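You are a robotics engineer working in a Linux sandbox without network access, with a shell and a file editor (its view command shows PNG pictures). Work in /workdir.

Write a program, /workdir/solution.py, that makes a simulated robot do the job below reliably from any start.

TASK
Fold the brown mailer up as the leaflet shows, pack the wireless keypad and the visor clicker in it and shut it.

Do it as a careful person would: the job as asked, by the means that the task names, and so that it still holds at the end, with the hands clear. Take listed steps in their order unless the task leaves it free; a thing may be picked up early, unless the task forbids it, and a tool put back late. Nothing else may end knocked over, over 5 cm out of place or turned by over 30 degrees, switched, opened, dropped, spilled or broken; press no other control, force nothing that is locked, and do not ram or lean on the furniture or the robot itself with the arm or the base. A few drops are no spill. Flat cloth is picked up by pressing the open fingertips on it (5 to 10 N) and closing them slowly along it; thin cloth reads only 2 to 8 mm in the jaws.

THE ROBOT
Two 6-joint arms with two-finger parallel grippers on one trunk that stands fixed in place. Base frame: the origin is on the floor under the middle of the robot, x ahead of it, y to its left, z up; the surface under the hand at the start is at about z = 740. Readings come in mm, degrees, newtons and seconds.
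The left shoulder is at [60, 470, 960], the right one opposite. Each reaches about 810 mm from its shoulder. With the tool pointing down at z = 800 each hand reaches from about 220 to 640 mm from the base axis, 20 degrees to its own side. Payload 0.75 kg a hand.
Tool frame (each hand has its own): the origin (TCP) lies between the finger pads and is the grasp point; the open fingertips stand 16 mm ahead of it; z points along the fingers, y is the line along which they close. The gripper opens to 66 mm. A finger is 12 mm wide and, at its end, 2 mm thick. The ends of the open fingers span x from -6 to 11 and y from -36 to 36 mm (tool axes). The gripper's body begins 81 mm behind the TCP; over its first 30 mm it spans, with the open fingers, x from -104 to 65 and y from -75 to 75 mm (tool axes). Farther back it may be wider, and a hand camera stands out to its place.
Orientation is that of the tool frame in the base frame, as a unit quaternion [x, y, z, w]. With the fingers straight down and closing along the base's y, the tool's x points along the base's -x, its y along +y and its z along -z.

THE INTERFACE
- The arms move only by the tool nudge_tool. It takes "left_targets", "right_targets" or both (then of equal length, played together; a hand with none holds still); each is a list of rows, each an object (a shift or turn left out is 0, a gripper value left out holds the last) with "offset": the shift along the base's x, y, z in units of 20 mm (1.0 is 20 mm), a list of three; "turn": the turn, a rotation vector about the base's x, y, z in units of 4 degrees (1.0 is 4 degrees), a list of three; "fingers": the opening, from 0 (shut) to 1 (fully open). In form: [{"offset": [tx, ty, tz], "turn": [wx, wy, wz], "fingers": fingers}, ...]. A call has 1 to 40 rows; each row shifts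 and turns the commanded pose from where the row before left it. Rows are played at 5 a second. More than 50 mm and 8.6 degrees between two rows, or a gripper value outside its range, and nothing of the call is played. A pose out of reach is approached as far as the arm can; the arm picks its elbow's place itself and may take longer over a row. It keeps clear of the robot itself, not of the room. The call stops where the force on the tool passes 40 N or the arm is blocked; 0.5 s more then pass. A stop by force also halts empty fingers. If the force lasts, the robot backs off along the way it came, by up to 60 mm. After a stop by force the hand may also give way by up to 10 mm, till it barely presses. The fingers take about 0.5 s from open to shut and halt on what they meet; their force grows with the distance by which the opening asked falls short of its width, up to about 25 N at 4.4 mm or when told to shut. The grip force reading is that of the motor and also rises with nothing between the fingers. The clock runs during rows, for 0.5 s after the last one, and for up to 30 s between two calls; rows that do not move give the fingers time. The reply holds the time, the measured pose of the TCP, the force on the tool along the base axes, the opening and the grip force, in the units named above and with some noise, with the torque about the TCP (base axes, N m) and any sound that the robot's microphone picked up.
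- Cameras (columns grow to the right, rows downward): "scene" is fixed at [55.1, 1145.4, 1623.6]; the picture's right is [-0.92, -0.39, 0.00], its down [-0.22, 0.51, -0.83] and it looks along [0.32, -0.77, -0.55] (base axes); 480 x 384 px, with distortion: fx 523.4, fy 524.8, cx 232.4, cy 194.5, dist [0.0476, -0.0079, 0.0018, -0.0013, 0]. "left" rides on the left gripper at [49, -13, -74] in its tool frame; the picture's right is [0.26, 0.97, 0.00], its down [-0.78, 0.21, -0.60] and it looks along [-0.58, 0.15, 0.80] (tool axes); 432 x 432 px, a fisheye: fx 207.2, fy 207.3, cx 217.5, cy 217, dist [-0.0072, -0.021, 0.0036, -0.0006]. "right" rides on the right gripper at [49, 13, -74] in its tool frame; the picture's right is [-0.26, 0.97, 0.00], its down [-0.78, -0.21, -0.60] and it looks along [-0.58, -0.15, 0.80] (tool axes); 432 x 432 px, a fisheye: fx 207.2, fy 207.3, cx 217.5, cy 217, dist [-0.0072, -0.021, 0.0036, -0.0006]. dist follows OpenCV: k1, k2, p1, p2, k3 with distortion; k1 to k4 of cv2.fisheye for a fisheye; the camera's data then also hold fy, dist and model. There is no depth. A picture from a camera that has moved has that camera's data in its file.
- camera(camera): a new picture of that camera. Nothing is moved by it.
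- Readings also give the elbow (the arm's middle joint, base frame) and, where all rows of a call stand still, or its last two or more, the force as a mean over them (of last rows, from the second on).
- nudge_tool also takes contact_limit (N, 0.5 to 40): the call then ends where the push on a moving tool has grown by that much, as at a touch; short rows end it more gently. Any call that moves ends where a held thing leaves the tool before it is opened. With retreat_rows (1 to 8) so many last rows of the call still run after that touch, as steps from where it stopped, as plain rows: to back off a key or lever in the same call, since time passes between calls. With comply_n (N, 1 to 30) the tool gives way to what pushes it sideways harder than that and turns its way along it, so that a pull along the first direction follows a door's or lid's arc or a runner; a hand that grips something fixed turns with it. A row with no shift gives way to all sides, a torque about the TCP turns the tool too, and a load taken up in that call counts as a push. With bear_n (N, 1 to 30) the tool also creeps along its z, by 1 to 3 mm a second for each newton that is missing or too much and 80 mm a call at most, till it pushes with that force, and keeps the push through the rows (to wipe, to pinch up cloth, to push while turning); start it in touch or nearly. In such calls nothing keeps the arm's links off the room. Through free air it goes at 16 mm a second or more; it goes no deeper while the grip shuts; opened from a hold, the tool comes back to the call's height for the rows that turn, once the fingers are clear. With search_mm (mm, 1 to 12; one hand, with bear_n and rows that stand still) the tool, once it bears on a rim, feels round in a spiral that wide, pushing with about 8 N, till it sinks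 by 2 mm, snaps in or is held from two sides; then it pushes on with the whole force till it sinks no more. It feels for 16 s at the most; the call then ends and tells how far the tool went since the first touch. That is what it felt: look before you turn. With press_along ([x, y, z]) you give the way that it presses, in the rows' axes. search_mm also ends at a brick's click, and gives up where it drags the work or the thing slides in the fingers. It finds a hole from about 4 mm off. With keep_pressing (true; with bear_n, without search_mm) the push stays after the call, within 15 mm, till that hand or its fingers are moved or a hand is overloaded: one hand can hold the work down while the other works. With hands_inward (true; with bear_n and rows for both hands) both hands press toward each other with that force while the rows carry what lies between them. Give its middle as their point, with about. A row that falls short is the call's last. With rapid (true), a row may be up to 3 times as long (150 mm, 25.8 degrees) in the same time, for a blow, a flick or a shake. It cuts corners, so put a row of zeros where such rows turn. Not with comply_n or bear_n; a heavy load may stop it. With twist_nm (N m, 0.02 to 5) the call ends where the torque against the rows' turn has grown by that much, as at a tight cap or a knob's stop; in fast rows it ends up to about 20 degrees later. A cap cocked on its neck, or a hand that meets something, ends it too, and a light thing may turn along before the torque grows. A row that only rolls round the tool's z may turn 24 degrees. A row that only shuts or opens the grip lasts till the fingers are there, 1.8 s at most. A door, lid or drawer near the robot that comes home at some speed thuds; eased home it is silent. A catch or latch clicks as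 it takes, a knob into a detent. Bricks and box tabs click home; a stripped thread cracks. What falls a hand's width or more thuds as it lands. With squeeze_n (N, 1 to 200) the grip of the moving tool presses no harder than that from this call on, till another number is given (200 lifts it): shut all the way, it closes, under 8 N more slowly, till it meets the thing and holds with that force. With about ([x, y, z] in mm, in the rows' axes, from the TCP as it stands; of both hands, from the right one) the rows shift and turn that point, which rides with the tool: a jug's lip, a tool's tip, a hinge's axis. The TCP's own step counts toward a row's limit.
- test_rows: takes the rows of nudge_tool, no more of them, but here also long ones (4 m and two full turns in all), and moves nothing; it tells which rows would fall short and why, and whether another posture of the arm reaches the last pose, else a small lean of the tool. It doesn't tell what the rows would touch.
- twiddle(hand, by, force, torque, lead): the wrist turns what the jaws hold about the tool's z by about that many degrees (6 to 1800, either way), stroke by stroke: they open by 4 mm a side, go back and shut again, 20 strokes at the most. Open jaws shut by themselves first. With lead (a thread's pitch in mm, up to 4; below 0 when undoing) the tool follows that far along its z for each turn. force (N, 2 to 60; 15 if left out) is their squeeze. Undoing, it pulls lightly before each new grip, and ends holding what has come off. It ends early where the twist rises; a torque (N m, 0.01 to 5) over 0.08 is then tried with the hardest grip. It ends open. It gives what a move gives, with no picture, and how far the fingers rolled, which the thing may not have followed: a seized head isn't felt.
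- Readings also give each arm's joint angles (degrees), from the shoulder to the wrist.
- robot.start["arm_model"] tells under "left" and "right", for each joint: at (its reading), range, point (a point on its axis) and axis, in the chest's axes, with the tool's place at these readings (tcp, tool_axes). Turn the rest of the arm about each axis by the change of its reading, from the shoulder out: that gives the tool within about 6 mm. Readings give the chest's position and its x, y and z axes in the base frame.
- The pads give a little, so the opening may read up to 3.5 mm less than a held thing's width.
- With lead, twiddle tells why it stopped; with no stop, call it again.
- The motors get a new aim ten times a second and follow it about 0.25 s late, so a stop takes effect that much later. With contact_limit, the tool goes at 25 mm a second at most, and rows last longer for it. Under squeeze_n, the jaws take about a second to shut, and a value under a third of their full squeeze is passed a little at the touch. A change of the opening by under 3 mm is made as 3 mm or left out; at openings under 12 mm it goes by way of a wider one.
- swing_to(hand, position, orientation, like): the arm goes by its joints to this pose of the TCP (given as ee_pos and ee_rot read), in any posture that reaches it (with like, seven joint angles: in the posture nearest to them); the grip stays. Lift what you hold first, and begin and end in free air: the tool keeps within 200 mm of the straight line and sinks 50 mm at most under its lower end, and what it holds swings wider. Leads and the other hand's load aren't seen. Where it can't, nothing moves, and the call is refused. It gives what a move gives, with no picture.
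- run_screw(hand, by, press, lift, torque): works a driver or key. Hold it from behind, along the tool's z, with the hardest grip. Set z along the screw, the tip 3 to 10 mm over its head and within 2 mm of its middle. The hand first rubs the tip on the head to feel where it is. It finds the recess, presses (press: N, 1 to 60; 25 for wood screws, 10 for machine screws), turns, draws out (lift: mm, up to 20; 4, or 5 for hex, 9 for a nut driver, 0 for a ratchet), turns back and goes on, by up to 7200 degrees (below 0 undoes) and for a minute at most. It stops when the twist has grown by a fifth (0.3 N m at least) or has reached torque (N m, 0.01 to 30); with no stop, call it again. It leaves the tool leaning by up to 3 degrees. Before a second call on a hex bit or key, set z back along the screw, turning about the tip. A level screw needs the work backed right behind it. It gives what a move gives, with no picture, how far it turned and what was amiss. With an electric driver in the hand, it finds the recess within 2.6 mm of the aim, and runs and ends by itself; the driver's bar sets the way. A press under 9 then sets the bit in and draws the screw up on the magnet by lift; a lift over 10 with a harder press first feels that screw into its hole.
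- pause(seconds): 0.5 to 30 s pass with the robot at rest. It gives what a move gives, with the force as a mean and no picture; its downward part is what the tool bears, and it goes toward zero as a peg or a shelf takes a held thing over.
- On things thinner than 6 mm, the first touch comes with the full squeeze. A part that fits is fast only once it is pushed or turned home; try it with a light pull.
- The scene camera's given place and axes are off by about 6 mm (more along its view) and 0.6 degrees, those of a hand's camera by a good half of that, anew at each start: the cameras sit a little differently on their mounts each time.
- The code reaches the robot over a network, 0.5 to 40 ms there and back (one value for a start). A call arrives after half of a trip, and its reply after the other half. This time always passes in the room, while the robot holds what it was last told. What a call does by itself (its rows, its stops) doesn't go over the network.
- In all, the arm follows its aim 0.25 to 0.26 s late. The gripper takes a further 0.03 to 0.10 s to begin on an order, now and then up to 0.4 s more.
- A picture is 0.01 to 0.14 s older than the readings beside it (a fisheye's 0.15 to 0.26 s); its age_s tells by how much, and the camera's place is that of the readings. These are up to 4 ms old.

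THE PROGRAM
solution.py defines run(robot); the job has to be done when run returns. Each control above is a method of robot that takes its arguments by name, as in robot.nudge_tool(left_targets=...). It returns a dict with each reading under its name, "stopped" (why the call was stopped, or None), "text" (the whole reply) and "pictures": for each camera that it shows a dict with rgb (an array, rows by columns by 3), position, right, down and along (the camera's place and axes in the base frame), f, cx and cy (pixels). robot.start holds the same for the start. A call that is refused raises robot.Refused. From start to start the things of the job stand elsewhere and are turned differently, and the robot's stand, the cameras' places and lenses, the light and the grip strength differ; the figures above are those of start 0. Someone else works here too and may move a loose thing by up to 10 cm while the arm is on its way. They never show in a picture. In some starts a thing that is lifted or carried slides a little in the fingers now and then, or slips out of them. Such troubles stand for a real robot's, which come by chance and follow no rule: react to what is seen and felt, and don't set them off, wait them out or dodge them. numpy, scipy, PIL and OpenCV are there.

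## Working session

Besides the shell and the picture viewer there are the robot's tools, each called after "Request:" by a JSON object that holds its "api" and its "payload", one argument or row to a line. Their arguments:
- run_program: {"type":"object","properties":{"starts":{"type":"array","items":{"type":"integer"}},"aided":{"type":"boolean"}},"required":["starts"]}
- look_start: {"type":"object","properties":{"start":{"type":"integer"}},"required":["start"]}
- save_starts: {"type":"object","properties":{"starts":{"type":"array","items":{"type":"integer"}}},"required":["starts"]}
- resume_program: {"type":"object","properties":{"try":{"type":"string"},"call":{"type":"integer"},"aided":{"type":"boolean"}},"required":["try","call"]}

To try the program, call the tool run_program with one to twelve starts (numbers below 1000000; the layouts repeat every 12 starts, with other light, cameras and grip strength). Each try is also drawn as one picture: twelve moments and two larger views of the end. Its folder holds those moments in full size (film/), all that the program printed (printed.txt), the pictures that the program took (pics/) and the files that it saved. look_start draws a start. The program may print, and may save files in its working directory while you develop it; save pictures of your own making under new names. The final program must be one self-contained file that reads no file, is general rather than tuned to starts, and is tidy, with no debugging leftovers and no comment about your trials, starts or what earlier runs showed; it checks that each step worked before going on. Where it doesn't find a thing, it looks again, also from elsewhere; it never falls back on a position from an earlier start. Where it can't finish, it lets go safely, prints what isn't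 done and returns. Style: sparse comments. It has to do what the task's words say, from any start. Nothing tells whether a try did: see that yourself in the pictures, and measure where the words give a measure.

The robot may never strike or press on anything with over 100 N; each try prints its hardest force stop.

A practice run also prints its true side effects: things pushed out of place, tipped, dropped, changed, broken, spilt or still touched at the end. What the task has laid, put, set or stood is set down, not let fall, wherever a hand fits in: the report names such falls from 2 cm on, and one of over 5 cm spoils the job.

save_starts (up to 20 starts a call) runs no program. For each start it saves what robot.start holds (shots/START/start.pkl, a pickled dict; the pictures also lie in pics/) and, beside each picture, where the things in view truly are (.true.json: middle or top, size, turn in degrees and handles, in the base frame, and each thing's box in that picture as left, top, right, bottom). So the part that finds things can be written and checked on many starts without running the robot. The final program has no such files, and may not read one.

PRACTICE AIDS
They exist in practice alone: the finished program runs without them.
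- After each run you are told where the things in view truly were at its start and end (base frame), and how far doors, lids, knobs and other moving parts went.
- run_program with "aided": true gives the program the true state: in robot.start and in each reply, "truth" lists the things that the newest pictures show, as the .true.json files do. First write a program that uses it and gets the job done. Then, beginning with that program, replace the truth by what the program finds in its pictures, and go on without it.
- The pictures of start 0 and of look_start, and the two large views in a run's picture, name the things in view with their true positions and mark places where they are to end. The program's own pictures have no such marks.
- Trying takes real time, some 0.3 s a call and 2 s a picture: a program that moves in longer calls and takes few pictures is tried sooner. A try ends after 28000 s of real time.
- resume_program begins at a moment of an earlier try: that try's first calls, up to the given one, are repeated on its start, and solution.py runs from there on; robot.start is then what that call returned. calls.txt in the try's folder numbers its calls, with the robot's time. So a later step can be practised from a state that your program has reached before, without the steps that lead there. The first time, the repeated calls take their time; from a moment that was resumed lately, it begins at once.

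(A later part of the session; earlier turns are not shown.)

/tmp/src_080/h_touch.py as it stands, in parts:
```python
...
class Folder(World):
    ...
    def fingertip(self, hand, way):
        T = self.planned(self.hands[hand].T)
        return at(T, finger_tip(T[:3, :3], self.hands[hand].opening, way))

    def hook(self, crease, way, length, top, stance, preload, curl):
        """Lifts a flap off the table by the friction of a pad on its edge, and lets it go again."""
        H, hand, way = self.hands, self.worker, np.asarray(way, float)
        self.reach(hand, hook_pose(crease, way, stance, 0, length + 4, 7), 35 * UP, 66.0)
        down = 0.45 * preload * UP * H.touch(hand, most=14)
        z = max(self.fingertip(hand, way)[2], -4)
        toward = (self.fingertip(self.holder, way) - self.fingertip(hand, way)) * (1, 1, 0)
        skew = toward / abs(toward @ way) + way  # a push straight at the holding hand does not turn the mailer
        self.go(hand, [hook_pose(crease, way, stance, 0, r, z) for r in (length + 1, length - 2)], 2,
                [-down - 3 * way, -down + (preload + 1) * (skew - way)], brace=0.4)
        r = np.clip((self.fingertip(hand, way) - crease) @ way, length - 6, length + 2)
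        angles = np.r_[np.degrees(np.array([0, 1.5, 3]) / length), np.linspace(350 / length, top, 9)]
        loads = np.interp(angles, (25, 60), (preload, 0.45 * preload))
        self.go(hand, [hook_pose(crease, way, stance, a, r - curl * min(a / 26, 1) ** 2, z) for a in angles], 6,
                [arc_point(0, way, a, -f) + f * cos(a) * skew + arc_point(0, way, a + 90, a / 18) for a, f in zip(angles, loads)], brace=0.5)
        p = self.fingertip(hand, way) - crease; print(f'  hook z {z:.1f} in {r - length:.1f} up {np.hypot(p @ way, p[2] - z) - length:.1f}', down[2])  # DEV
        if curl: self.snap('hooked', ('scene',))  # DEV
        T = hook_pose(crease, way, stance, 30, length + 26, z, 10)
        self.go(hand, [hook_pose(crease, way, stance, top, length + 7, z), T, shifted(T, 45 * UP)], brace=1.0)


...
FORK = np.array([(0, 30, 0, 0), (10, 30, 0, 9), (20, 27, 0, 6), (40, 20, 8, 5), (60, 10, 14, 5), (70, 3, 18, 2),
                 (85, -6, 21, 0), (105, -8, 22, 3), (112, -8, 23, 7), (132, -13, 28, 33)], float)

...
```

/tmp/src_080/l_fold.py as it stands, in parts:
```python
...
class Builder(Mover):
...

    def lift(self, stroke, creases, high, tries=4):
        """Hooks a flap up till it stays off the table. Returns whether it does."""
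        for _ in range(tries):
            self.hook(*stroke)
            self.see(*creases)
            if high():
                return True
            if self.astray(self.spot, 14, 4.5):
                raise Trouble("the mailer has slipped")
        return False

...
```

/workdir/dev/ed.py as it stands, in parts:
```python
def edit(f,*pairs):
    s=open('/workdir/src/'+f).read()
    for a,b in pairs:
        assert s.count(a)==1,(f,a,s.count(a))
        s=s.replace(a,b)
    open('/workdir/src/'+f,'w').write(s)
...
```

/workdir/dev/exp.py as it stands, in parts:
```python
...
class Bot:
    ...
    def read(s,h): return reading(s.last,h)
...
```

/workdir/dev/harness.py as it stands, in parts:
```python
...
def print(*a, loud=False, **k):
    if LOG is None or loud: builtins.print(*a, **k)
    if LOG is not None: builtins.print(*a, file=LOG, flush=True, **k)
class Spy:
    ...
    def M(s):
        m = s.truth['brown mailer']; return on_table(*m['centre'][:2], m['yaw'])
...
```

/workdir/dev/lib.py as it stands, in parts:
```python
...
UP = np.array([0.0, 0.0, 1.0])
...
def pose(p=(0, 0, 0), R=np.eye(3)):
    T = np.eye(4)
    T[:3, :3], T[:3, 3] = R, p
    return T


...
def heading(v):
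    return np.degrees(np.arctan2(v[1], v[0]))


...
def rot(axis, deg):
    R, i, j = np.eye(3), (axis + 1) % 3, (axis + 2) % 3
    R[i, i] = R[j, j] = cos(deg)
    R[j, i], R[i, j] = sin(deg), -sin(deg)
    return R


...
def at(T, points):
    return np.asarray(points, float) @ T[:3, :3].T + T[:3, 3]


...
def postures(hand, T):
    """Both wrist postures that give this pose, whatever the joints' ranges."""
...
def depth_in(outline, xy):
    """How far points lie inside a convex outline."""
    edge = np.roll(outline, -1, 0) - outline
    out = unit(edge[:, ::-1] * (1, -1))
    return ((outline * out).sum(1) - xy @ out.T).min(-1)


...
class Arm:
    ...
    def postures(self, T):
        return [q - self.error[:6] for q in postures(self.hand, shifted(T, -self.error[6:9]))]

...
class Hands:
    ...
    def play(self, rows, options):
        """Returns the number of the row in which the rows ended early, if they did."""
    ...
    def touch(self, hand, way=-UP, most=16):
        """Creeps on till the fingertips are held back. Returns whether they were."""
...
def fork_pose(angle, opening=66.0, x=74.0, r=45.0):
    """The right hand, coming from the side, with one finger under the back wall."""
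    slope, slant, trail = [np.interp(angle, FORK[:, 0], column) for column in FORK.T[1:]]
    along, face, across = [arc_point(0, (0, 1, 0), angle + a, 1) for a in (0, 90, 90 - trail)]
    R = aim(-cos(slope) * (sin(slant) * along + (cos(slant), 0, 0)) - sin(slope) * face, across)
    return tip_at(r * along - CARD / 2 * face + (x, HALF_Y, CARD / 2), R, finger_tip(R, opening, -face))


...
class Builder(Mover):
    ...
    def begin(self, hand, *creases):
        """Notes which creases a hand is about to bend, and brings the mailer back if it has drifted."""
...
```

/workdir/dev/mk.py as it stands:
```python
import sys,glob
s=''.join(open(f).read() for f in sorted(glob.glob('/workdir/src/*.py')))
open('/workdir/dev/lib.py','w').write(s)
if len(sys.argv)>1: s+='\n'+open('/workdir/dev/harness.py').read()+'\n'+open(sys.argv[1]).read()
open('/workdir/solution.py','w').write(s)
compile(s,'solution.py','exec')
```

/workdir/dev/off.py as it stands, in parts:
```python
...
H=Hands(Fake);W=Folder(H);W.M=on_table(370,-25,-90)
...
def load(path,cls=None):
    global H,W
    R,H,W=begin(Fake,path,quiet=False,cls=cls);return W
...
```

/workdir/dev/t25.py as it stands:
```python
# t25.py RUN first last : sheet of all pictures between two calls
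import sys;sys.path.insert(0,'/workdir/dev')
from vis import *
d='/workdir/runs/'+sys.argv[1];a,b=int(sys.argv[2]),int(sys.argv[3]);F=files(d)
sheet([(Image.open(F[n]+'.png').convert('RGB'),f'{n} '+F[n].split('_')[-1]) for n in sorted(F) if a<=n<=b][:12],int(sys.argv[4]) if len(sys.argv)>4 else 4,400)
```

```bash
cd /workdir; cat > /tmp/a.py <<'E'
exec(open('/workdir/dev/off.py').read())
import glob
for d in sorted(glob.glob('/workdir/runs/07[69]_*')+glob.glob('/workdir/runs/080_*')):
    L=open(d+'/log.txt').read();m=re.search(r'MARK 2 call (\d+)',L)
    if not m: continue
    C=pickle.load(open(f'{d}/m/{m[1]}.pkl','rb'));H['right'].error=C['arms']['right']['error'];M=C['world']['spot']
    q=[H['right'].postures(M@pose(R=rot(2,-3))@fork_pose(a,30))[0][5] for a in (112,130)]
    print(d[-3:],round(heading(M[:,0])),H['right'].error[5].round(1),np.round(q),end=' | ')
E
timeout 100 python3 /tmp/a.py; sed -n 130,326p src/l_fold.py
```

```text
108 -91 -2.9 [-165. -168.] | 109 -91 1.3 [-169. -171.] | 110 -91 -4.3 [-163. -165.] | 111 -89 -0.1 [-167. -169.] | 112 -91 1.1 [-169. -171.] | 113 -91 -0.6 [-167. -169.] | 114 -91 -0.7 [-167. -169.] | 115 -91 1.0 [-169. -171.] | 116 -91 2.4 [-170. -172.] | 117 -91 4.3 [-173. -175.] | 118 -91 1.4 [-169. -171.] | 119 -89 -2.0 [-166. -168.] | 120 -91 -3.1 [-165. -167.] | 121 -91 1.4 [-169. -171.] | 122 -91 -4.2 [-163. -165.] | 123 -91 -0.4 [-168. -171.] | 124 -91 1.4 [-169. -172.] | 125 -91 -0.4 [-167. -170.] | 126 -91 -0.5 [-167. -169.] | 127 -91 1.3 [-169. -171.] | 128 -91 2.7 [-170. -173.] | 129 -91 4.4 [-173. -175.] | 130 -91 1.0 [-169. -171.] | 131 -89 -1.8 [-167. -169.] |         if not self.stays("front", 88, 76):
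            raise Trouble("the front wall does not stay up")

    def ear(self, name):
        hand, now = self.worker, self.mirrored(self.angles)

        def push(angle, *change):
            return ear_pose({**now, name: angle}, name, change)

        def face(angle):
            return unfold(np.eye(4), {**now, name: angle})[name][:3, 2]

        def plan(*change):
            return [(shifted(push(first, *change), back - 7 * face(first)), {})] + [(push(a, *change), {name: a}) for a in (first, 50, 100, 142)]

        first = self.angle(name)
        back = np.array([18, 0, 28]) - 3 * face(first)
        change = self.choose(hand, stances((0, -8, -16, 8, -24), (0, -10, 10), (0, -20, 20, -45)), plan, 0.0, [name], 1.0)
        self.reach(hand, shifted(push(first, *change), -7 * face(first)), back)
        angles = np.linspace(first, 142, 18)
        self.go(hand, [push(a, *change) for a in angles], 8, [face(a) * max(a, 0) / 45 for a in angles])
        self.wait(CREEP)
        self.go(hand, [push(a, *change) for a in np.linspace(142, 65, 8)] + [shifted(push(65, *change), (25, 0, 25))])
        self.angles[self.named(name)] = 84.0
        self.see(*EARS, name.split()[1])

    def ears(self, hand):
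        self.park(*HANDS)
        self.begin(hand, *EARS, "back", "front")
        for name in EARS:
            if self.angle(name) < 78:
                self.hold_middle()
                self.ear(name)
            if self.angle(name) < 70:
                raise Trouble(f"the {self.named(name)} does not stay in")

    def hold_middle(self):
        if not self.hands[self.holder].holding:
            self.hold(*((-23, -9, 11, 53, 143) if self.locked else (-18, -15, 24, 0, 177)), 20)
            self.see()

    def hold_wall(self):
        self.bear(self.holder, tip_at(np.array([-76.0, 0, 66]), lean(45, 0, -90)), 12, (-10, 0, 15))

    @property
    def side(self):
        return [self.angle(name) for name in SIDE_CREASES]

    def raise_side(self):
        """Lifts the side's flap and bends it up at its foot."""
        hand = self.worker
        if edge_height(self.side) < 14 and not self.lift(SIDE_HOOK, SIDE_CREASES, lambda: edge_height(self.side) > 14):
            raise Trouble(f"the {hand} side wall does not lift")
        first = np.interp(edge_height(self.side), [edge_height(row) for row in RAISE[:3]], (0, 1, 2))
        rows = [row_at(RAISE, u) for u in np.linspace(first + 0.2, 4, 16)]
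        stance = self.choose(hand, stances((0, 10, -10), (90, -90)), lambda *s: [(curl_pose(*row, None, *s), side_angles(row)) for row in rows[::5]],
                             0.0, SIDE_CREASES, 1.0)
        T = curl_pose(*self.side, 30, None, *stance)
        self.reach(hand, shifted(T, (9, 0, -2)), (12, 0, 30))
        self.go(hand, [T] + [curl_pose(*row, None, *stance) for row in rows], 6)
        self.wait(4)
        poses = [curl_pose(*row_at(RAISE, u), None, *stance) for u in np.linspace(4, 1.7, 8)]
        self.go(hand, poses + [shifted(poses[-1], (25, 0, 0))])
        self.angles.update(self.mirrored(side_angles((48, 4, 15))))
        self.see(*SIDE_CREASES, closely=True)

    def curl_side(self):
        """Bends the narrow top of the side wall, which would else stay straight."""
        H, hand = self.hands, self.worker
        stance = self.choose(hand, stances((0, 10, -10), (90, -90)), lambda *s: [(curl_pose(*row, 15, *s), side_angles(row)) for row in CURL],
                             0.0, SIDE_CREASES, 1.0)
        self.reach(hand, shifted(curl_pose(*self.side, 48, 15, *stance), -6 * inner_face(self.side)), (45, 0, 10))
        rows = [row_at(CURL, u) for u in np.linspace(np.clip((self.side[0] - 50) / 40, 0.1, 1), 4, 17)]
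        self.go(hand, [curl_pose(*row, 15, *stance) for row in rows], 4, [inner_face(row) * (4 if i < 4 else 9) for i, row in enumerate(rows)])
        self.snap('curl')  # DEV
        self.wait(CREEP)
        T = self.planned(H[hand].target)
        self.go(hand, [shifted(T, (12, 0, 12)), shifted(T, (60, 0, 25))], 5)
        self.angles.update(self.mirrored(side_angles((50, 34, 12))))
        self.done.add(hand + " top")
        self.park(*HANDS)
        self.see(*SIDE_CREASES, "back", "front", closely=True)

    def hold_upright(self):
        """Holds the mailer by its far back ear, which also pulls the back wall upright."""
        H, hand, R, first = self.hands, self.holder, lean(58, 15, 0), self.angle("back")
        T = ear_press_pose(first, R)
        self.reach(hand, shifted(T, 6 * UP), (-10, 0, 25))
        H.touch(hand)
        sunk = (at(self.planned(H[hand].T), TIP) - at(T, TIP))[2] * UP
        self.go(hand, [shifted(ear_press_pose(a, R), sunk) for a in np.linspace(first, 82.5, 8)], 4, [-f * UP for f in np.linspace(6, 12, 8)])
        self.angles.update(self.mirrored({"back": 85.5, "left back ear": 70.0}))
        for _ in range(4):
            self.see("back", "left back ear")
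            if 83 < self.angle("back") < 90:
                break
            self.pull_ear(np.clip(86.5 - self.angle("back"), -4, 5))
        if self.angle("back") < 79:
            raise Trouble("the back wall does not come upright")

    def pull_ear(self, degrees):
        """Moves the hand on the ear on round the back wall's crease."""
        T = self.planned(self.hands[self.holder].target)
        self.go(self.holder, [shifted(T, np.cross((np.radians(degrees), 0, 0), at(T, TIP) - (0, HALF_Y, 0)))], 4, [-12 * UP])

    def roll_side(self):
        """Rolls the inner wall over the ears and brings it against the outer one."""
        hand, (rise, top, inner) = self.worker, self.side
        if top + inner < 85:
            first = min(np.interp(sum(self.side) + 15, ROLL[:, :3].sum(1), np.arange(len(ROLL))), 1.9)
            steps = [roll_pose(*self.side, 14, 40)] + [roll_pose(*row_at(ROLL, u)) for u in np.linspace(first, 5, 18)[1:]]
            back = -28 * inner_face(self.side) + 15 * UP
        else:  # a wall that has sprung back is first pushed upright from outside
            steps = [(shove_pose((HALF_X, -8, 0), (1, 0, 0), (12, -90), a, WALL + 6, 12 + (90 - a) / 7, 12), 66.0) for a in np.linspace(rise - 9, 92, 8)]
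            steps += [roll_pose(*row) for row in np.linspace((90, top, inner - 8, 12, -3), ROLL[-1], 7)]
            back = -50 * steps[0][0][:3, 2]
            if not self.locked:
                self.pull_ear(9)
        poses, openings = zip(*steps)
        self.reach(hand, shifted(poses[0], 0.3 * back), 0.7 * back, openings[0])
        self.go(hand, poses, 6, None, openings)
        self.angles.update(self.mirrored(side_angles((90, 72, 108))))
        if not self.locked and top + inner < 85:
            self.pull_ear(7.5)  # the near back ear must be well down for the wall to close over it
        self.wait(CREEP)
        self.snap('u5')  # DEV
        T, wide, openings = poses[-1], openings[-1], np.linspace(openings[-1], 11, 7)[1:]
        out = T[:3, 1] * np.sign(T[0, 1])
        self.go(hand, [shifted(T, out * (wide - o) / 2) for o in openings], 3, [-4 * UP] * 6, openings)

    def seat_side(self, clicks):
        """Pinches the wall flat and strokes it downward till its tabs click into their slots."""
        H, hand = self.hands, self.worker
        for _ in range(3):
            width = H.grip(hand, 0.0)
            self.snap('close')  # DEV
            if not 11.5 < width < 25:
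                break
            H.grip(hand, width + 7)
            T = self.planned(H[hand].T)
            self.go(hand, [shifted(T, (0, 0, max(18 - at(T, TIP)[2], -9)))], 3, [-3 * UP])
        T = self.planned(H[hand].T)
        for share, squeeze in ((0.4, 10), (0.7, 15), (0.7, 200)):
            if H.clicks == clicks and width < 25:
                if squeeze == 15 and not self.locked:
                    H.grip(hand, width + 7)
                    self.pull_ear(4)
                H.grip(hand, 0.0, squeeze_n=squeeze)
                self.go(hand, [shifted(T, share * (7 - at(T, TIP)[2]) * UP)], 3, [(-2, 0, -min(squeeze, 17))])
                self.wait(1)
                self.snap(f'S{squeeze}')  # DEV
                H.press(hand, 0)
        H.grip(hand, min(width + 32, 66), squeeze_n=200)
        self.go(hand, [shifted(T, 70 * UP)])

    def pinch_side(self):
        """Takes a side wall that is rolled in already between the fingers."""
        T = tip_at(np.array([HALF_X - 4, -8, 30]), rot(0, 12) @ lean(0, 180, -90))
        if not self.locked:
            self.pull_ear(5)
        self.reach(self.worker, shifted(T, (-8, 0, 45)), 15 * UP, 66.0)
        self.go(self.worker, [shifted(T, (-8, 0, 0))])
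        self.go(self.worker, [T], 2, None, [20.0])

    def side_wall(self, hand):
        H = self.hands
        if self.locked and self.angles[hand + " outer"] < 33:
            self.ears(hand)  # holding the mailer by an ear turns that out, where it would jam the wall
        self.begin(hand, *SIDE_CREASES, "back")
        if hand not in self.locked:
            for tries in range(3):
                if self.side[0] < 33:
                    self.hold_middle()
                    self.raise_side()
            if self.side[0] < 33:
                raise Trouble(f"the {hand} side wall does not stay up")
            if hand + " top" not in self.done:
                if self.locked:
                    self.park(self.holder)
                self.hold_wall() if self.locked else self.hold_middle()
                self.curl_side()
            self.hold_wall() if self.locked else self.hold_upright()
            clicks = self.clicks.setdefault(hand, H.clicks)
            self.roll_side() if sum(self.side) < 225 else self.pinch_side()
            self.seat_side(clicks)
            if H.clicks > clicks:
                self.angles.update(self.mirrored(side_angles((90, 82, 98))))
            self.see(*SIDE_CREASES, closely=H.clicks == clicks, unsure=H.clicks == clicks)
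            if H.clicks == clicks or self.side[0] < 66:
                raise Trouble(f"the {hand} side wall does not lock")
            self.locked += (hand,)
        self.bear(hand, tip_at(np.array([76.0, 0, 67]), lean(45, 180, 90)), 15, (10, 0, 15))
        H.press(hand, 27)
        self.wait(1)
        self.angles.update(self.mirrored({**side_angles((90, 93, 87)), **dict.fromkeys(EARS, 90.0), "back": 88.5, "front": 88.5}))
        self.park(*HANDS)
        self.see()
```

```bash
cd /workdir; for d in runs/079_* runs/080_*; do echo -n "${d: -3}: "; grep "hook z" $d/log.txt | awk '{printf "%s/%s/%s/%s  ", $3,$5,$7,$8}'; echo; done
```

```text
108: 0.8/-0.4/-1.1/6.3  1.5/-0.7/-1.3/6.3  1.3/-2.1/-13.9/3.6  1.5/-3.5/-16.4/3.6  1.1/0.5/-13.0/3.6  
109: -0.6/-1.8/-2.2/6.3  3.8/-6.0/-11.1/6.3  -1.0/-0.5/-1.5/6.3  -0.5/-1.7/-13.3/3.6  -0.7/-4.8/-17.0/3.6  -4.0/-1.0/-15.3/0.0  
110: -0.4/0.3/0.2/6.3  0.2/-1.1/-8.3/6.3  0.5/-1.9/-5.6/6.3  0.2/-1.7/-15.5/3.6  -0.2/-3.5/-16.4/3.6  -4.0/-1.2/-14.1/0.0  -4.0/-6.0/-20.2/0.0  
111: 6.0/-1.7/-19.1/6.3  3.9/-1.6/-3.2/6.3  0.4/0.5/-1.4/6.3  0.3/-1.9/-16.5/3.6  0.3/-5.2/-20.1/3.6  -4.0/-0.4/-13.4/0.0  
112: 1.0/-2.2/-3.2/6.3  0.1/0.7/0.1/6.3  1.4/-0.0/-14.7/3.6  1.0/0.7/-13.0/3.6  1.0/-0.8/-14.0/3.6  
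113: 1.2/-0.8/-1.2/6.3  -0.7/-1.5/-4.1/6.3  0.9/-1.5/-16.1/3.6  0.9/-4.7/-18.8/3.6  0.4/-0.9/-16.0/3.6  0.6/-3.5/-17.7/3.6  
114: -0.3/-0.1/-1.5/6.3  -1.2/-1.3/-2.9/6.3  0.2/-0.8/-15.5/3.6  0.0/-2.3/-14.7/3.6  1.6/-0.6/-15.6/3.6  1.5/-2.2/-17.7/3.6  
115: 1.2/0.7/0.5/6.3  0.8/-2.0/-3.2/6.3  1.4/-1.0/-14.1/3.6  0.1/-0.5/-17.5/3.6  0.3/-3.7/-19.5/3.6  
116: -0.3/-0.2/-17.4/6.3  -0.5/-1.2/-4.3/6.3  8.4/-6.0/-12.1/6.3  -0.1/-1.2/-3.9/6.3  0.0/0.1/-14.3/3.6  0.4/-0.4/-15.1/3.6  0.3/-3.8/-17.6/3.6  
117: -1.1/-0.6/-0.5/6.3  0.5/-2.0/-2.7/6.3  -0.5/0.2/-15.0/3.6  -0.3/-3.2/-17.5/3.6  -0.8/-0.8/-16.0/3.6  -0.8/-3.6/-18.0/3.6  
118: -0.9/-1.2/-1.9/6.3  -1.2/-0.4/-2.8/6.3  -0.7/0.3/-13.6/3.6  -0.5/-3.3/-18.0/3.6  
119: 1.4/-1.8/-4.1/6.3  -0.0/0.5/1.2/6.3  0.9/-0.7/-15.8/3.6  1.1/-3.7/-19.0/3.6  1.8/0.5/-12.7/3.6  1.9/-1.1/-15.1/3.6  
120: 1.5/-0.2/-2.3/6.3  2.2/-1.1/-3.0/6.3  1.7/-1.3/-15.3/3.6  1.5/0.1/-11.7/3.6  1.4/-1.6/-15.6/3.6  
121: -0.6/-0.3/-1.1/6.3  -1.6/-1.6/-2.4/6.3  -0.6/-1.5/-15.6/3.6  -4.0/-0.8/-14.1/0.0  
122: 0.3/-0.1/0.1/6.3  0.9/-1.5/-2.9/6.3  0.3/-0.5/-15.0/3.6  0.2/-5.2/-19.2/3.6  -4.0/-1.2/-13.0/0.0  
123: 0.2/0.2/-0.5/6.3  0.4/-1.7/-3.0/6.3  0.4/0.2/-13.4/3.6  0.4/-2.8/-15.4/3.6  3.9/-6.0/-21.3/3.6  -4.0/-1.1/-13.6/0.0  
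124: 1.5/-1.9/-2.2/6.3  1.0/0.3/-1.5/6.3  1.7/-1.6/-15.6/3.6  1.9/-3.4/-16.6/3.6  0.8/1.2/-14.1/3.6  0.8/-0.7/-14.5/3.6  
125: 1.0/-0.0/-0.1/6.3  5.9/-6.0/-12.2/6.3  -0.8/-1.5/-3.7/6.3  0.7/-0.5/-15.1/3.6  0.6/-4.0/-16.6/3.6  0.3/-0.6/-16.5/3.6  0.3/-2.4/-17.3/3.6  
126: -1.1/-1.5/-18.6/6.3  -0.9/-1.0/-3.6/6.3  -1.7/-0.7/-2.8/6.3  1.8/-6.0/-19.4/3.6  -0.8/-0.0/-13.0/3.6  -0.6/-3.2/-16.6/3.6  1.7/-0.3/-14.1/3.6  1.8/-2.3/-14.3/3.6  
127: 1.4/0.0/-0.1/6.3  0.6/-1.6/-7.4/6.3  0.5/-2.5/-6.0/6.3  1.1/-0.2/-13.4/3.6  -0.2/-1.4/-15.3/3.6  -0.0/-3.1/-18.0/3.6  
128: -0.4/-1.4/-2.4/6.3  -0.6/-2.4/-4.9/6.3  -0.6/-0.3/-2.6/6.3  -4.0/1.4/-11.2/0.0  -4.0/1.7/-10.6/0.0  -4.0/1.9/-10.4/0.0  -4.0/1.8/-12.6/0.0  0.4/0.1/-16.5/3.6  0.3/-2.7/-18.2/3.6  
129: -1.5/-1.8/-14.9/6.3  -1.6/-2.5/-4.1/6.3  0.3/-0.2/-2.0/6.3  -0.9/-2.4/-16.7/3.6  -0.9/-3.5/-18.6/3.6  -0.9/0.1/-15.0/3.6  -0.5/-2.5/-17.1/3.6  
130: -0.0/-2.9/-2.9/6.3  -0.4/-2.8/-5.3/6.3  1.9/-6.0/-15.0/6.3  -0.8/0.7/-7.8/6.3  -1.0/0.0/-3.4/6.3  -0.7/-1.3/-16.1/3.6  -0.5/-5.1/-17.8/3.6  -4.0/-0.8/-13.8/0.0  
131: 3.0/-0.9/-3.4/6.3  1.2/-1.5/0.7/6.3  2.8/2.0/-10.5/3.6  3.0/2.0/-10.6/3.6  0.7/-0.4/-15.1/3.6  0.8/-2.0/-15.7/3.6  
```

```bash
cd /workdir; cat > /tmp/a.py <<'E'
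exec(open('/workdir/dev/off.py').read())
import glob
for d in sorted(glob.glob('/workdir/runs/080_*')+glob.glob('/workdir/runs/079_start116')):
    L=open(d+'/log.txt').read();m=re.search(r'MARK 5 call (\d+)',L)
    C=pickle.load(open(f'{d}/m/{m[1]}.pkl','rb'));w=C['world']
    print(d[-3:],[round(depth_in(w['table'],at(w['M'],(s*215,0,0))[:2])) for s in (1,-1)],end=' | ')
E
timeout 100 python3 /tmp/a.py; python3 dev/t25.py 080_start128 478 504 4
```

```text
116 [4, 194] | 120 [174, 188] | 121 [221, -39] | 122 [233, -33] | 123 [177, -39] | 124 [89, 196] | 125 [86, 193] | 126 [87, 189] | 127 [185, 194] | 128 [2, 198] | 129 [141, 196] | 130 [231, -37] | 131 [123, 227] | 
```

View /workdir/v/a.png

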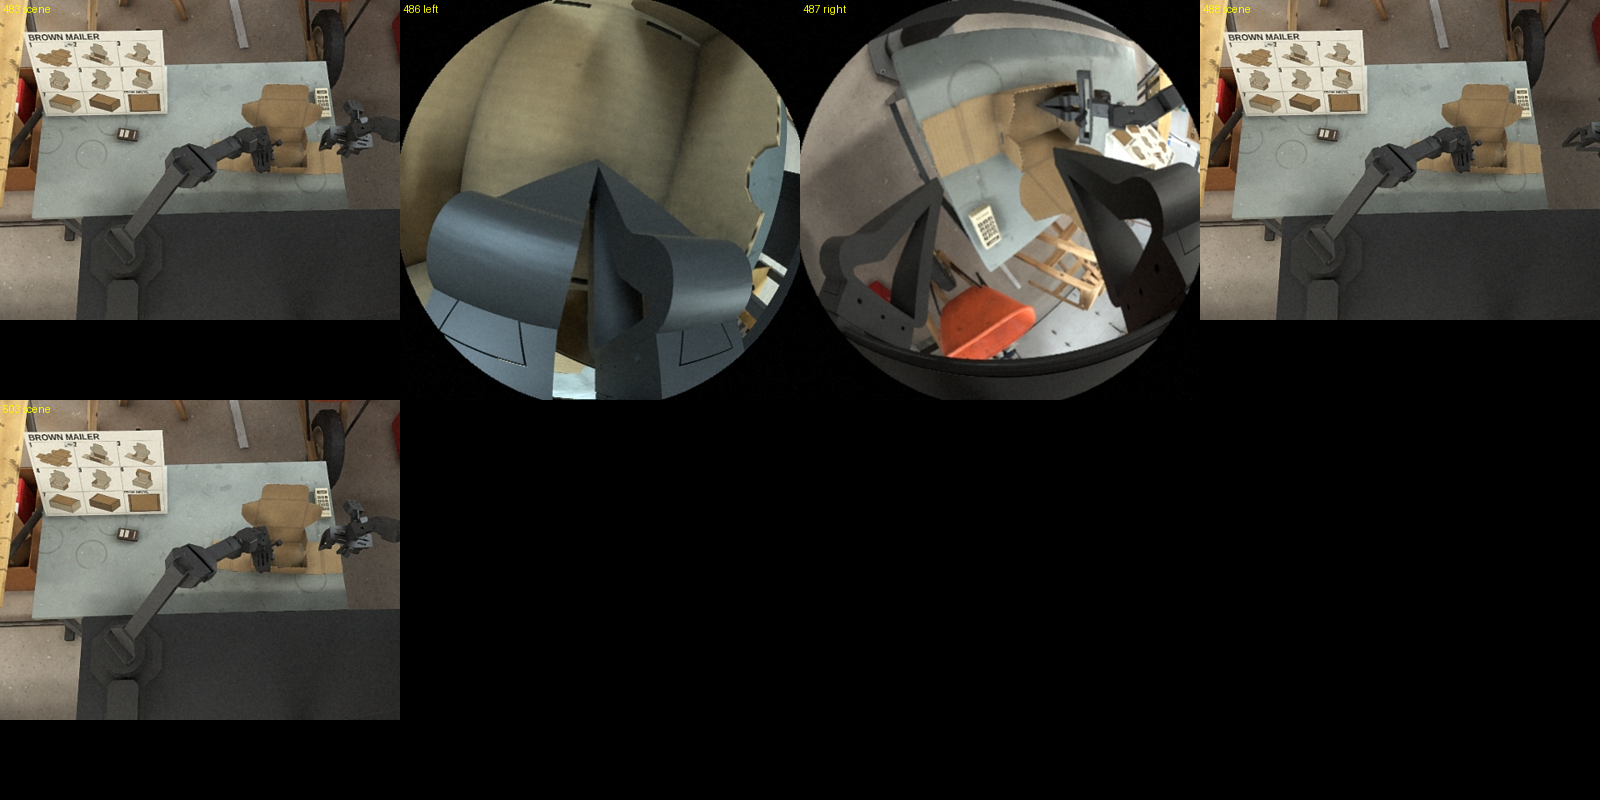

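```bash
cd /workdir; cat > /tmp/e.py <<'E'
exec(open('dev/ed.py').read())
edit('h_touch.py',
("def hook(self, crease, way, length, top, stance, preload, curl):","def hook(self, crease, way, length, top, stance, preload, curl, lowest):"),
("""        down = 0.45 * preload * UP * H.touch(hand, most=14)
        z = max(self.fingertip(hand, way)[2], -4)
""","""        down = 0.45 * preload * UP * H.touch(hand, most=14)
        z = max(self.fingertip(hand, way)[2], -4 if down.any() else lowest)
"""),
("(112, -8, 23, 7), (132, -13, 28, 33)","(112, -8, 23, 10), (132, -13, 28, 38)"),
("(105, -8, 22, 3)","(105, -8, 22, 4)"))
edit('l_fold.py',
("def lift(self, stroke, creases, high, tries=4):","def lift(self, stroke, creases, high):"),
("""        for _ in range(tries):
            self.hook(*stroke)
""","""        for lowest in (-4, 1, -0.5, 2):  # a finger that has sunk beside the table may catch on its edge
            self.hook(*stroke, lowest)
"""))
E
python3 /tmp/e.py; grep -n "self.lift(\|self.hook(\|def trace\|self.trace" src/*.py; cat src/m_shut.py; python3 dev/mk.py; timeout 200 python3 dev/dry.py 80 121,123 | tail -12 | cut -c1-200
```

```text
src/h_touch.py:99:    def trace(self, hand, poses, openings=None, most=16.0):
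src/l_fold.py:64:            self.hook(*stroke, lowest)
src/l_fold.py:78:            if self.angle("back") < 5.5 and not self.lift(BACK_HOOK, creases, lambda: self.angle("back") > 5.5):
src/l_fold.py:107:            if not self.lift(FRONT_HOOK, ["front"], lambda: self.angle("front") > 14):
src/l_fold.py:181:        if edge_height(self.side) < 14 and not self.lift(SIDE_HOOK, SIDE_CREASES, lambda: edge_height(self.side) > 14):
src/m_shut.py:140:        self.trace(hand, poses[:15], openings[:15])
src/m_shut.py:142:        self.trace(hand, poses[15:], openings[15:])
src/m_shut.py:148:        self.trace(hand, [lid_pose(*row, r, *stance) for row in rows], list(rows[:, 2]))
src/m_shut.py:150:        self.trace(hand, [lid_pose(a, 0, 66, r, *stance) for a in np.linspace(lid + 8, 94, 4)], most=12)


# ------------------------------------------- the wings, the tuck and the lid

def twist_pose(lid, tuck, slant, r=27.0, depth=25.0):
    """The right hand, coming from the side, with the tuck between its fingers."""
    F = unfold(np.eye(4), {"back": 90, "lid": lid, "tuck": tuck})["tuck"]
    return F @ tip_at(np.array([72 - depth, 227 + r, CARD / 2]), aim((-cos(slant), -sin(slant), 0), (0, 0, -1)))


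# The lid's and the tuck's angle, the tool's slant to the front and to the side, and the gap from its rear finger to the lid.
CLOSE = np.array([(0, 65, 0, 34, 30), (8, 85, 0, 32, 16), (20, 100, 2, 28, 10), (38, 113, 9, 23, 6), (58, 116, 21, 18, 3),
                  (71, 108, 29, 16, 0)], float)
SHUT_X = -20.0


def tip_corner(R):
    return np.array([8.0 if R[2, 0] < 0 else -3.0, 0, 16])


def corner_pose(lid, tuck, slant, pitch, gap, more=0.0, roll=0.0, r=31.0):
    """The pose and opening astride the tuck's crease, with one fingertip on the tuck and the other toward the lid."""
    F, across = unfold(np.eye(4), {"back": 90, "lid": lid, "tuck": tuck}), rot(0, slant)[:, 1]
    tip, face, R = at(F["tuck"], (SHUT_X, 227 + r, 0)), F["lid"][:3, 2], rot(0, slant) @ lean(pitch + more, 180, roll)
    opening = min((F["lid"][:3, 3] - tip) @ face / (across @ face) + gap, 66)
    return tip_at(tip + across * opening / 2, R, tip_corner(R)), opening


def lid_pose(lid, slant, opening, r, more=0.0, roll=0.0):
    """The hand with its rear fingertip on the lid."""
    R = rot(0, slant) @ lean(CLOSE[-1, 3] + more, 180, roll)
    tip = at(unfold(np.eye(4), {"back": 90, "lid": lid})["lid"], (SHUT_X, 117.5 + r, 0))
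    return tip_at(tip - rot(0, slant)[:, 1] * opening / 2, R, tip_corner(R))


class Shutter(Packer):
    """Steps six and seven of the leaflet."""

    def hold_box(self, hand, *creases):
        """Frees a hand to work on the lid while the other holds the floor beside the items."""
        self.begin(hand, "lid", *creases)
        if not self.hands[self.holder].holding:
            self.park(*HANDS)
            place = {"right": (35, -19, 30, 14, 193), "left": (-32, -16, 4, 90, 180)}[hand]
            self.hold(*place, 16, [(SIDE[hand] * x, y) for x, y in ((0, 0), (6, -3), (-5, 6), (13, -8))], [{"tuck": 116}] * ("tuck" in creases))
            self.see("lid", *creases)

    def tuck(self):
        H, hand, top = self.hands, "right", 116
        if self.angle("tuck") > 52:
            return
        self.hold_box(hand, "tuck")
        lid, first = self.angle("lid"), self.angle("tuck")
        slant, = self.choose(hand, stances((25, 18, 32, 10)), lambda s: [(twist_pose(0, a, s), {"tuck": a}) for a in (first, 60, top)], 3.0, ["tuck"])
        T = twist_pose(lid, first, slant)
        self.reach(hand, T @ pose((0, 0, -42)), (15, 0, 0), 40.0)
        self.go(hand, [T])
        print('  tuck grip', H.grip(hand, 0.0))  # DEV
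        self.go(hand, [twist_pose(lid * (1 - t), first + t * (top - first), slant) for t in np.linspace(0.1, 1, 14)])
        self.snap('twisted')  # DEV
        self.wait(CREEP)
        self.go(hand, [twist_pose(0, a, slant) for a in np.linspace(top, 68, 7)])
        H.grip(hand, 30.0)
        self.go(hand, [twist_pose(0, 68, slant) @ pose((0, 0, -55))])
        self.angles.update(lid=0.0, tuck=64.0)
        self.see("lid", "tuck")
        if self.angle("tuck") <= 52:
            raise Trouble("the tuck does not stay bent")

    def wing(self, hand):
        for _ in range(3):
            if hand + " wing" not in self.done:
                self.bend_wing(hand)
        if hand + " wing" not in self.done:
            raise Trouble(f"the {hand} wing does not stay bent")

    def bend_wing(self, hand):
        name, top = "right wing", 151
        self.hold_box(hand, name)
        self.strokes[hand + " wing"] += 1
        now, first = self.mirrored(self.angles), self.angle(name)

        def push(angle, *change):
            return wing_pose({**now, name: angle}, change)

        def face(angle):
            return unfold(np.eye(4), {**now, name: angle})[name][:3, 2]

        def plan(*change):
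            return [(shifted(push(first, *change), back - 9 * face(first)), {})] + [(push(a, *change), {name: a}) for a in (first, 50, 100, top)]

        back = np.array([30, 0, 0]) - 3 * face(first)
        change = self.choose(hand, stances((0, -10, -20, 8), (0, -10, 10), (0, -30, 30)), plan, 0.0, [name])
        self.reach(hand, shifted(push(first, *change), -9 * face(first)), back)
        angles = np.linspace(first, top, 20)
        self.go(hand, [push(a, *change) for a in angles], 8, [face(a) * min(a / 15, 4) for a in angles])
        self.snap('wing')  # DEV
        self.wait(CREEP)
        self.go(hand, [push(a, *change) for a in np.linspace(top, 62, 9)] + [shifted(push(62, *change), (30, 0, 0))])
        self.angles[self.named(name)] = 90.0
        self.see(name, "lid", closely=True, unsure=True)
        if self.stays(name, 84, 70):
            self.done.add(hand + " wing")

    def back_up(self):
        """Sets the holding hand's fingers behind the back wall, so that the box cannot slide away."""
        def plan(x, *stance):
            return [(behind({"back": 90}, "back", (x, HALF_Y + 42), lean(*stance)), {})]

        options = stances((-35, -45), (63, 55, 72), (-30, -24, -18), (-45, 45, 0))
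        T = plan(*self.choose(self.holder, options, plan, 0.0, ["back"]))[0][0]
        self.reach(self.holder, shifted(T, (0, 7, 0)), (-15, 12, 12))
        self.go(self.holder, [shifted(T, (0, 1, 0))])

    def check_wings(self, lid, tuck):
        """A wing that lands on its wall stops the lid, and the box gives way instead; both are then bent anew."""
        M = self.M
        self.angles.update(lid=lid, tuck=tuck)
        self.see("lid", "tuck", parked=False)
        if self.angle("lid") < 30 and self.astray(M, 10, 4):
            self.done -= {"left wing", "right wing"}
            raise Trouble("a wing catches on its wall")
        self.M = M

    def close(self):
        """Guides the tuck in behind the front wall with one finger, then presses the lid home with the other."""
        H, hand = self.hands, self.worker
        table = CLOSE.copy()
        table[0, 1] = self.angle("tuck")
        table[:, 0] = np.maximum(table[:, 0], self.angle("lid"))
        table[1:, 2:4] = [[np.interp(lid, CLOSE[:, 0], column) for column in CLOSE.T[2:4]] for lid in table[1:, 0]]
        rows = [row_at(table, u) for u in np.linspace(0, 5, 21)]

        def plan(*stance):
            return [(corner_pose(*row, *stance)[0], {"lid": row[0], "tuck": row[1]}) for row in rows[::4]]

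        stance = self.choose(hand, stances((0, 7, -7), (0, 180)), plan, 44.0, ["lid", "tuck"], 0.0)
        poses, openings = zip(*[corner_pose(*row, *stance) for row in rows])
        self.reach(hand, shifted(poses[0], 8 * UP), 20 * UP, openings[0])
        self.trace(hand, poses[:15], openings[:15])
        self.check_wings(*rows[14][:2])
        self.trace(hand, poses[15:], openings[15:])
        self.snap('shut')  # DEV
        lid, _, slant = rows[-1][:3]
        tip = at(poses[-1], tip_corner(poses[-1][:3, :3])) + rot(0, slant)[:, 1] * openings[-1] / 2
        r = norm(tip[1:] - (HALF_Y, WALL + CARD / 2))
        rows = np.linspace((lid, slant, openings[-1]), (lid + 5, 0, 66), 6)[1:]
        self.trace(hand, [lid_pose(*row, r, *stance) for row in rows], list(rows[:, 2]))
        self.snap('handed')  # DEV
        self.trace(hand, [lid_pose(a, 0, 66, r, *stance) for a in np.linspace(lid + 8, 94, 4)], most=12)
        self.snap('pressed')  # DEV
        if at(self.planned(H[hand].T), TIP)[2] > WALL + 8:
            raise Trouble("the lid does not go down")
        self.wait(12)
        self.go(hand, [shifted(self.planned(H[hand].target), 70 * UP)])
        self.angles.update(lid=90.0, tuck=90.0)

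    def shut(self):
        for hand in HANDS if self.angle("lid") < 14 else ():
            self.wing(hand)
        self.park(*HANDS)
        self.begin("left" if self.spot[1, 3] > -35 else "right", "lid", "tuck")
        self.see("lid", "tuck")
        self.back_up()
        self.close()
        self.go(self.holder, [shifted(self.planned(self.hands[self.holder].target), (-15, 20, 25))])
        self.park(*HANDS)
        self.wait(10)
        self.see("lid", "tuck", closely=True, unsure=True)
        if self.angle("lid") < 78:
            raise Trouble("the lid does not stay shut")
draw clicker [-70.7  70.7   0. ] (30, 0, 0)
  packed clicker -30.0 8.0
  packed clicker -30.0 -25.0
-- 9 pack the clicker ok=True t=829 calls=348 pics=82 cpu=1.6
  packed keypad 6.0 20.0
  packed keypad 6.0 27.0
-- 10 pack the keypad ok=True t=888 calls=377 pics=91 cpu=0.7
-- 11 fold the left wing ok=True t=943 calls=395 pics=96 cpu=1.1
  tuck grip 0.0
-- 12 fold the tuck ok=True t=1003 calls=419 pics=100 cpu=1.0
-- 13 fold the right wing ok=True t=1038 calls=431 pics=103 cpu=0.6
-- 14 shut the lid ok=True t=1137 calls=487 pics=110 cpu=8.9
```

```bash
cd /workdir; grep -l "slipped out" runs/0[5-8]*/log.txt; grep -h "Trying to" runs/07[6-9]*/log.txt runs/080*/log.txt | sort | uniq -c | sort -rn | head -30; cat > dev/e15.py <<'E'
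def run(robot):
    if robot.start['time'] > 100:
        R,H,W=begin(robot,'/workdir/runs/080_start123/m/901.pkl')
        return play(W,9,9)
    R,H,W=begin(robot)
    play(W)
E
python3 dev/mk.py dev/e15.py
```

```text
runs/079_start113/log.txt
      5 Trying to roll the right side wall in: the right side wall does not lock
      5 Trying to pack the clicker: the left hand has no room
      5 Trying to fold the right wing: the left hand finds no free way
      3 Trying to roll the right side wall in: the right side wall does not stay up
      2 Trying to bring the mailer within reach: a hand is blocked
      1 Trying to roll the right side wall in: the right side wall does not lift
      1 Trying to roll the right side wall in: the mailer is not to be seen
      1 Trying to raise the back wall: the right arm cannot reach
      1 Trying to raise the back wall: the back wall does not stay up
      1 Trying to pack the keypad: the right hand does not feel what it is to press
      1 Trying to pack the keypad: the keypad has slipped out of the fingers
      1 Trying to pack the clicker: the left hand does not feel what it is to press
      1 Trying to fold the right wing: the right wing does not stay bent
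```

Request:
{"api": "resume_program", "payload": {
  "try": "080_start123",
  "call": 901,
  "aided": true
}}

```text
start 123: the program ran to its end; ended at 1569 s after 99 calls; force stops 1, the hardest at 40 N; side effects: none; picture: runs/081_start123/film.png
truly, at the start (base frame, mm): brown mailer middle [339.0, -68.0, 741.0], turned -140.0 degrees; wireless keypad middle [284.0, -339.0, 749.0], turned 80.0 degrees; brown mailer inside top [341.0, -71.0, 743.0], turned -140.0 degrees; visor clicker middle [663.0, 124.0, 748.0], turned -143.0 degrees; brown mailer right lid wing middle [374.0, -265.0, 741.0], turned to 0.0 degrees (shut 90.0, open 0.0); brown mailer left front ear middle [368.0, 68.0, 741.0], turned to -0.0 degrees (shut 90.0, open 0.0); brown mailer front wall middle [283.0, -2.0, 741.0], turned to 0.0 degrees (shut 90.0, open 0.0); brown mailer tuck flap middle [502.0, -263.0, 741.0], turned to -0.0 degrees (shut 90.0, open 0.0); brown mailer left outer wall middle [430.0, 8.0, 741.0], turned to -0.0 degrees (shut 90.0, open 0.0); brown mailer left wall top middle [456.0, 30.0, 741.0], turned to 0.0 degrees (shut 90.0, open 0.0); brown mailer lid middle [450.0, -200.0, 741.0], turned to -0.0 degrees (shut 90.0, open 0.0); brown mailer right back ear middle [310.0, -205.0, 741.0], turned to 0.0 degrees (shut 90.0, open 0.0); brown mailer left inner wall middle [481.0, 51.0, 741.0], turned to 0.0 degrees (shut 90.0, open 0.0); brown mailer left back ear middle [478.0, -63.0, 741.0], turned to 0.0 degrees (shut 90.0, open 0.0); brown mailer back wall middle [395.0, -135.0, 741.0], turned to -0.0 degrees (shut 90.0, open 0.0); brown mailer right front ear middle [200.0, -73.0, 741.0], turned to -0.0 degrees (shut 90.0, open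 0.0)
truly, at the end (base frame, mm): brown mailer middle [344.0, -22.0, 741.0], turned -89.0 degrees; wireless keypad middle [284.0, -339.0, 749.0], turned 80.0 degrees; brown mailer inside top [348.0, -22.0, 743.0], turned -89.0 degrees; visor clicker middle [320.0, 4.0, 751.0], turned -175.0 degrees; brown mailer left wall top middle [343.0, 63.0, 802.0], turned to 93.3 degrees (shut 90.0, open 0.0); brown mailer lid middle [402.0, -21.0, 857.0], turned to -0.0 degrees (shut 90.0, open 0.0); brown mailer left inner wall middle [343.0, 59.0, 772.0], turned to 86.1 degrees (shut 90.0, open 0.0); brown mailer left lid wing middle [400.0, 78.0, 858.0], turned to 0.1 degrees (shut 90.0, open 0.0); brown mailer front wall middle [288.0, -23.0, 772.0], turned to 89.3 degrees (shut 90.0, open 0.0); brown mailer left outer wall middle [343.0, 66.0, 772.0], turned to 89.6 degrees (shut 90.0, open 0.0); brown mailer back wall middle [401.0, -21.0, 772.0], turned to 89.5 degrees (shut 90.0, open 0.0); brown mailer tuck flap middle [403.0, -21.0, 939.0], turned to -0.0 degrees (shut 90.0, open 0.0); brown mailer right wall top middle [346.0, -108.0, 802.0], turned to 93.9 degrees (shut 90.0, open 0.0); brown mailer right inner wall middle [346.0, -104.0, 772.0], turned to 85.5 degrees (shut 90.0, open 0.0); brown mailer right outer wall middle [346.0, -111.0, 772.0], turned to 89.6 degrees (shut 90.0, open 0.0); brown mailer right lid wing middle [404.0, -121.0, 858.0], turned to -0.8 degrees (shut 90.0, open 0.0)
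truly, parts that move: brown mailer right lid wing turns from 90 (shut) to 0 (open) degrees: 0 at the start, -3.7 to 0.3 on the way, -0.8 at the end; brown mailer left front ear turns from 90 (shut) to 0 (open) degrees: -0 at the start, -71.8 to 142.1 on the way, 89.5 at the end; brown mailer front wall turns from 90 (shut) to 0 (open) degrees: 0 at the start, 0 to 159 on the way, 89.3 at the end; brown mailer tuck flap turns from 90 (shut) to 0 (open) degrees: -0 at the start, -0 to -0 on the way, -0 at the end; brown mailer left outer wall turns from 90 (shut) to 0 (open) degrees: -0 at the start, -0 to 90.4 on the way, 89.6 at the end; brown mailer left wall top turns from 90 (shut) to 0 (open) degrees: 0 at the start, -0.1 to 99.5 on the way, 93.3 at the end; brown mailer lid turns from 90 (shut) to 0 (open) degrees: -0 at the start, -2.2 to -0 on the way, -0 at the end; brown mailer right back ear turns from 90 (shut) to 0 (open) degrees: 0 at the start, -0.2 to 142.8 on the way, 89.5 at the end
done, t 1568 cpu 10 stops 0 retries 4
```

```bash
cd /workdir; cut -c1-190 runs/081_start123/log.txt | head -40; grep draw_near runs/081_start123/forces.txt | tail -7 | cut -d'|' -f1 | cut -c1-80
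```

```text
/workdir/runs/081_start123
[905] see_inside: box=347,-22,-89 back=89 front=90 Lbe=90 Lfe=90 Linner=86 Louter=90 Ltop=93 Rbe=90 Rfe=90 Rinner=85 Rwing=-1 Router=90 Rtop=94 | saw  0.61  
item clicker [ 417.7 -124.7  -82.3] 0.47
[910] see_inside:  | saw  0.58  
item clicker [ 415.9 -121.9  -83.8] 0.47
[915] see_inside:  | saw  0.60  
item clicker [ 417.1 -110.8  -79.2] 0.46
[920] see_inside:  | saw  0.60  
item clicker [ 417.5 -125.5  -83.1] 0.47
item clicker [ 662.1   51.  -143.1] 0.96
  choose left (42, 0, 0) 25.7
draw clicker [-99.  99.   0.] (42, 0, 0)
item clicker [ 661.6   51.3 -142.8] 0.95
[943] drawn:  | l tip [184.3 206.6  19.1] aim [186.7 204.4  19.8] F [-5.3  7.8  1.3] w 0.0
item clicker [ 557.2  151.9 -141.6] 0.91
[970] put_in:  | saw  0.66  
[983] see_inside: box=344,-22,-89 back=90 front=89 Rinner=86 | saw  0.67  
item clicker [ 358.1    1.6 -179.8] 0.97
  packed clicker -27.994923392741075 9.891360925689185
[999] see_inside:  | saw  0.58  
item clicker [326.    1.  183.7] 0.94
  packed clicker -27.605913874999143 -22.74060031505354
MARK 9 call 1000 t 1568 cpu 10
done, t 1568 cpu 10 stops 0 retries 4
940 1488 nudge l [647.1  74.1 767.3] F [-6.7  4.3 13.7] 16 w 0.0 
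941 1492 nudge l [547.5 168.9 769.7] F [ 7.8 -5.4  1.3] 10 w 0.0 
944 1493 nudge l [550.4 168.4 773.5] F [-6.5  2.9 -0.7] 7 w 0.0 
```

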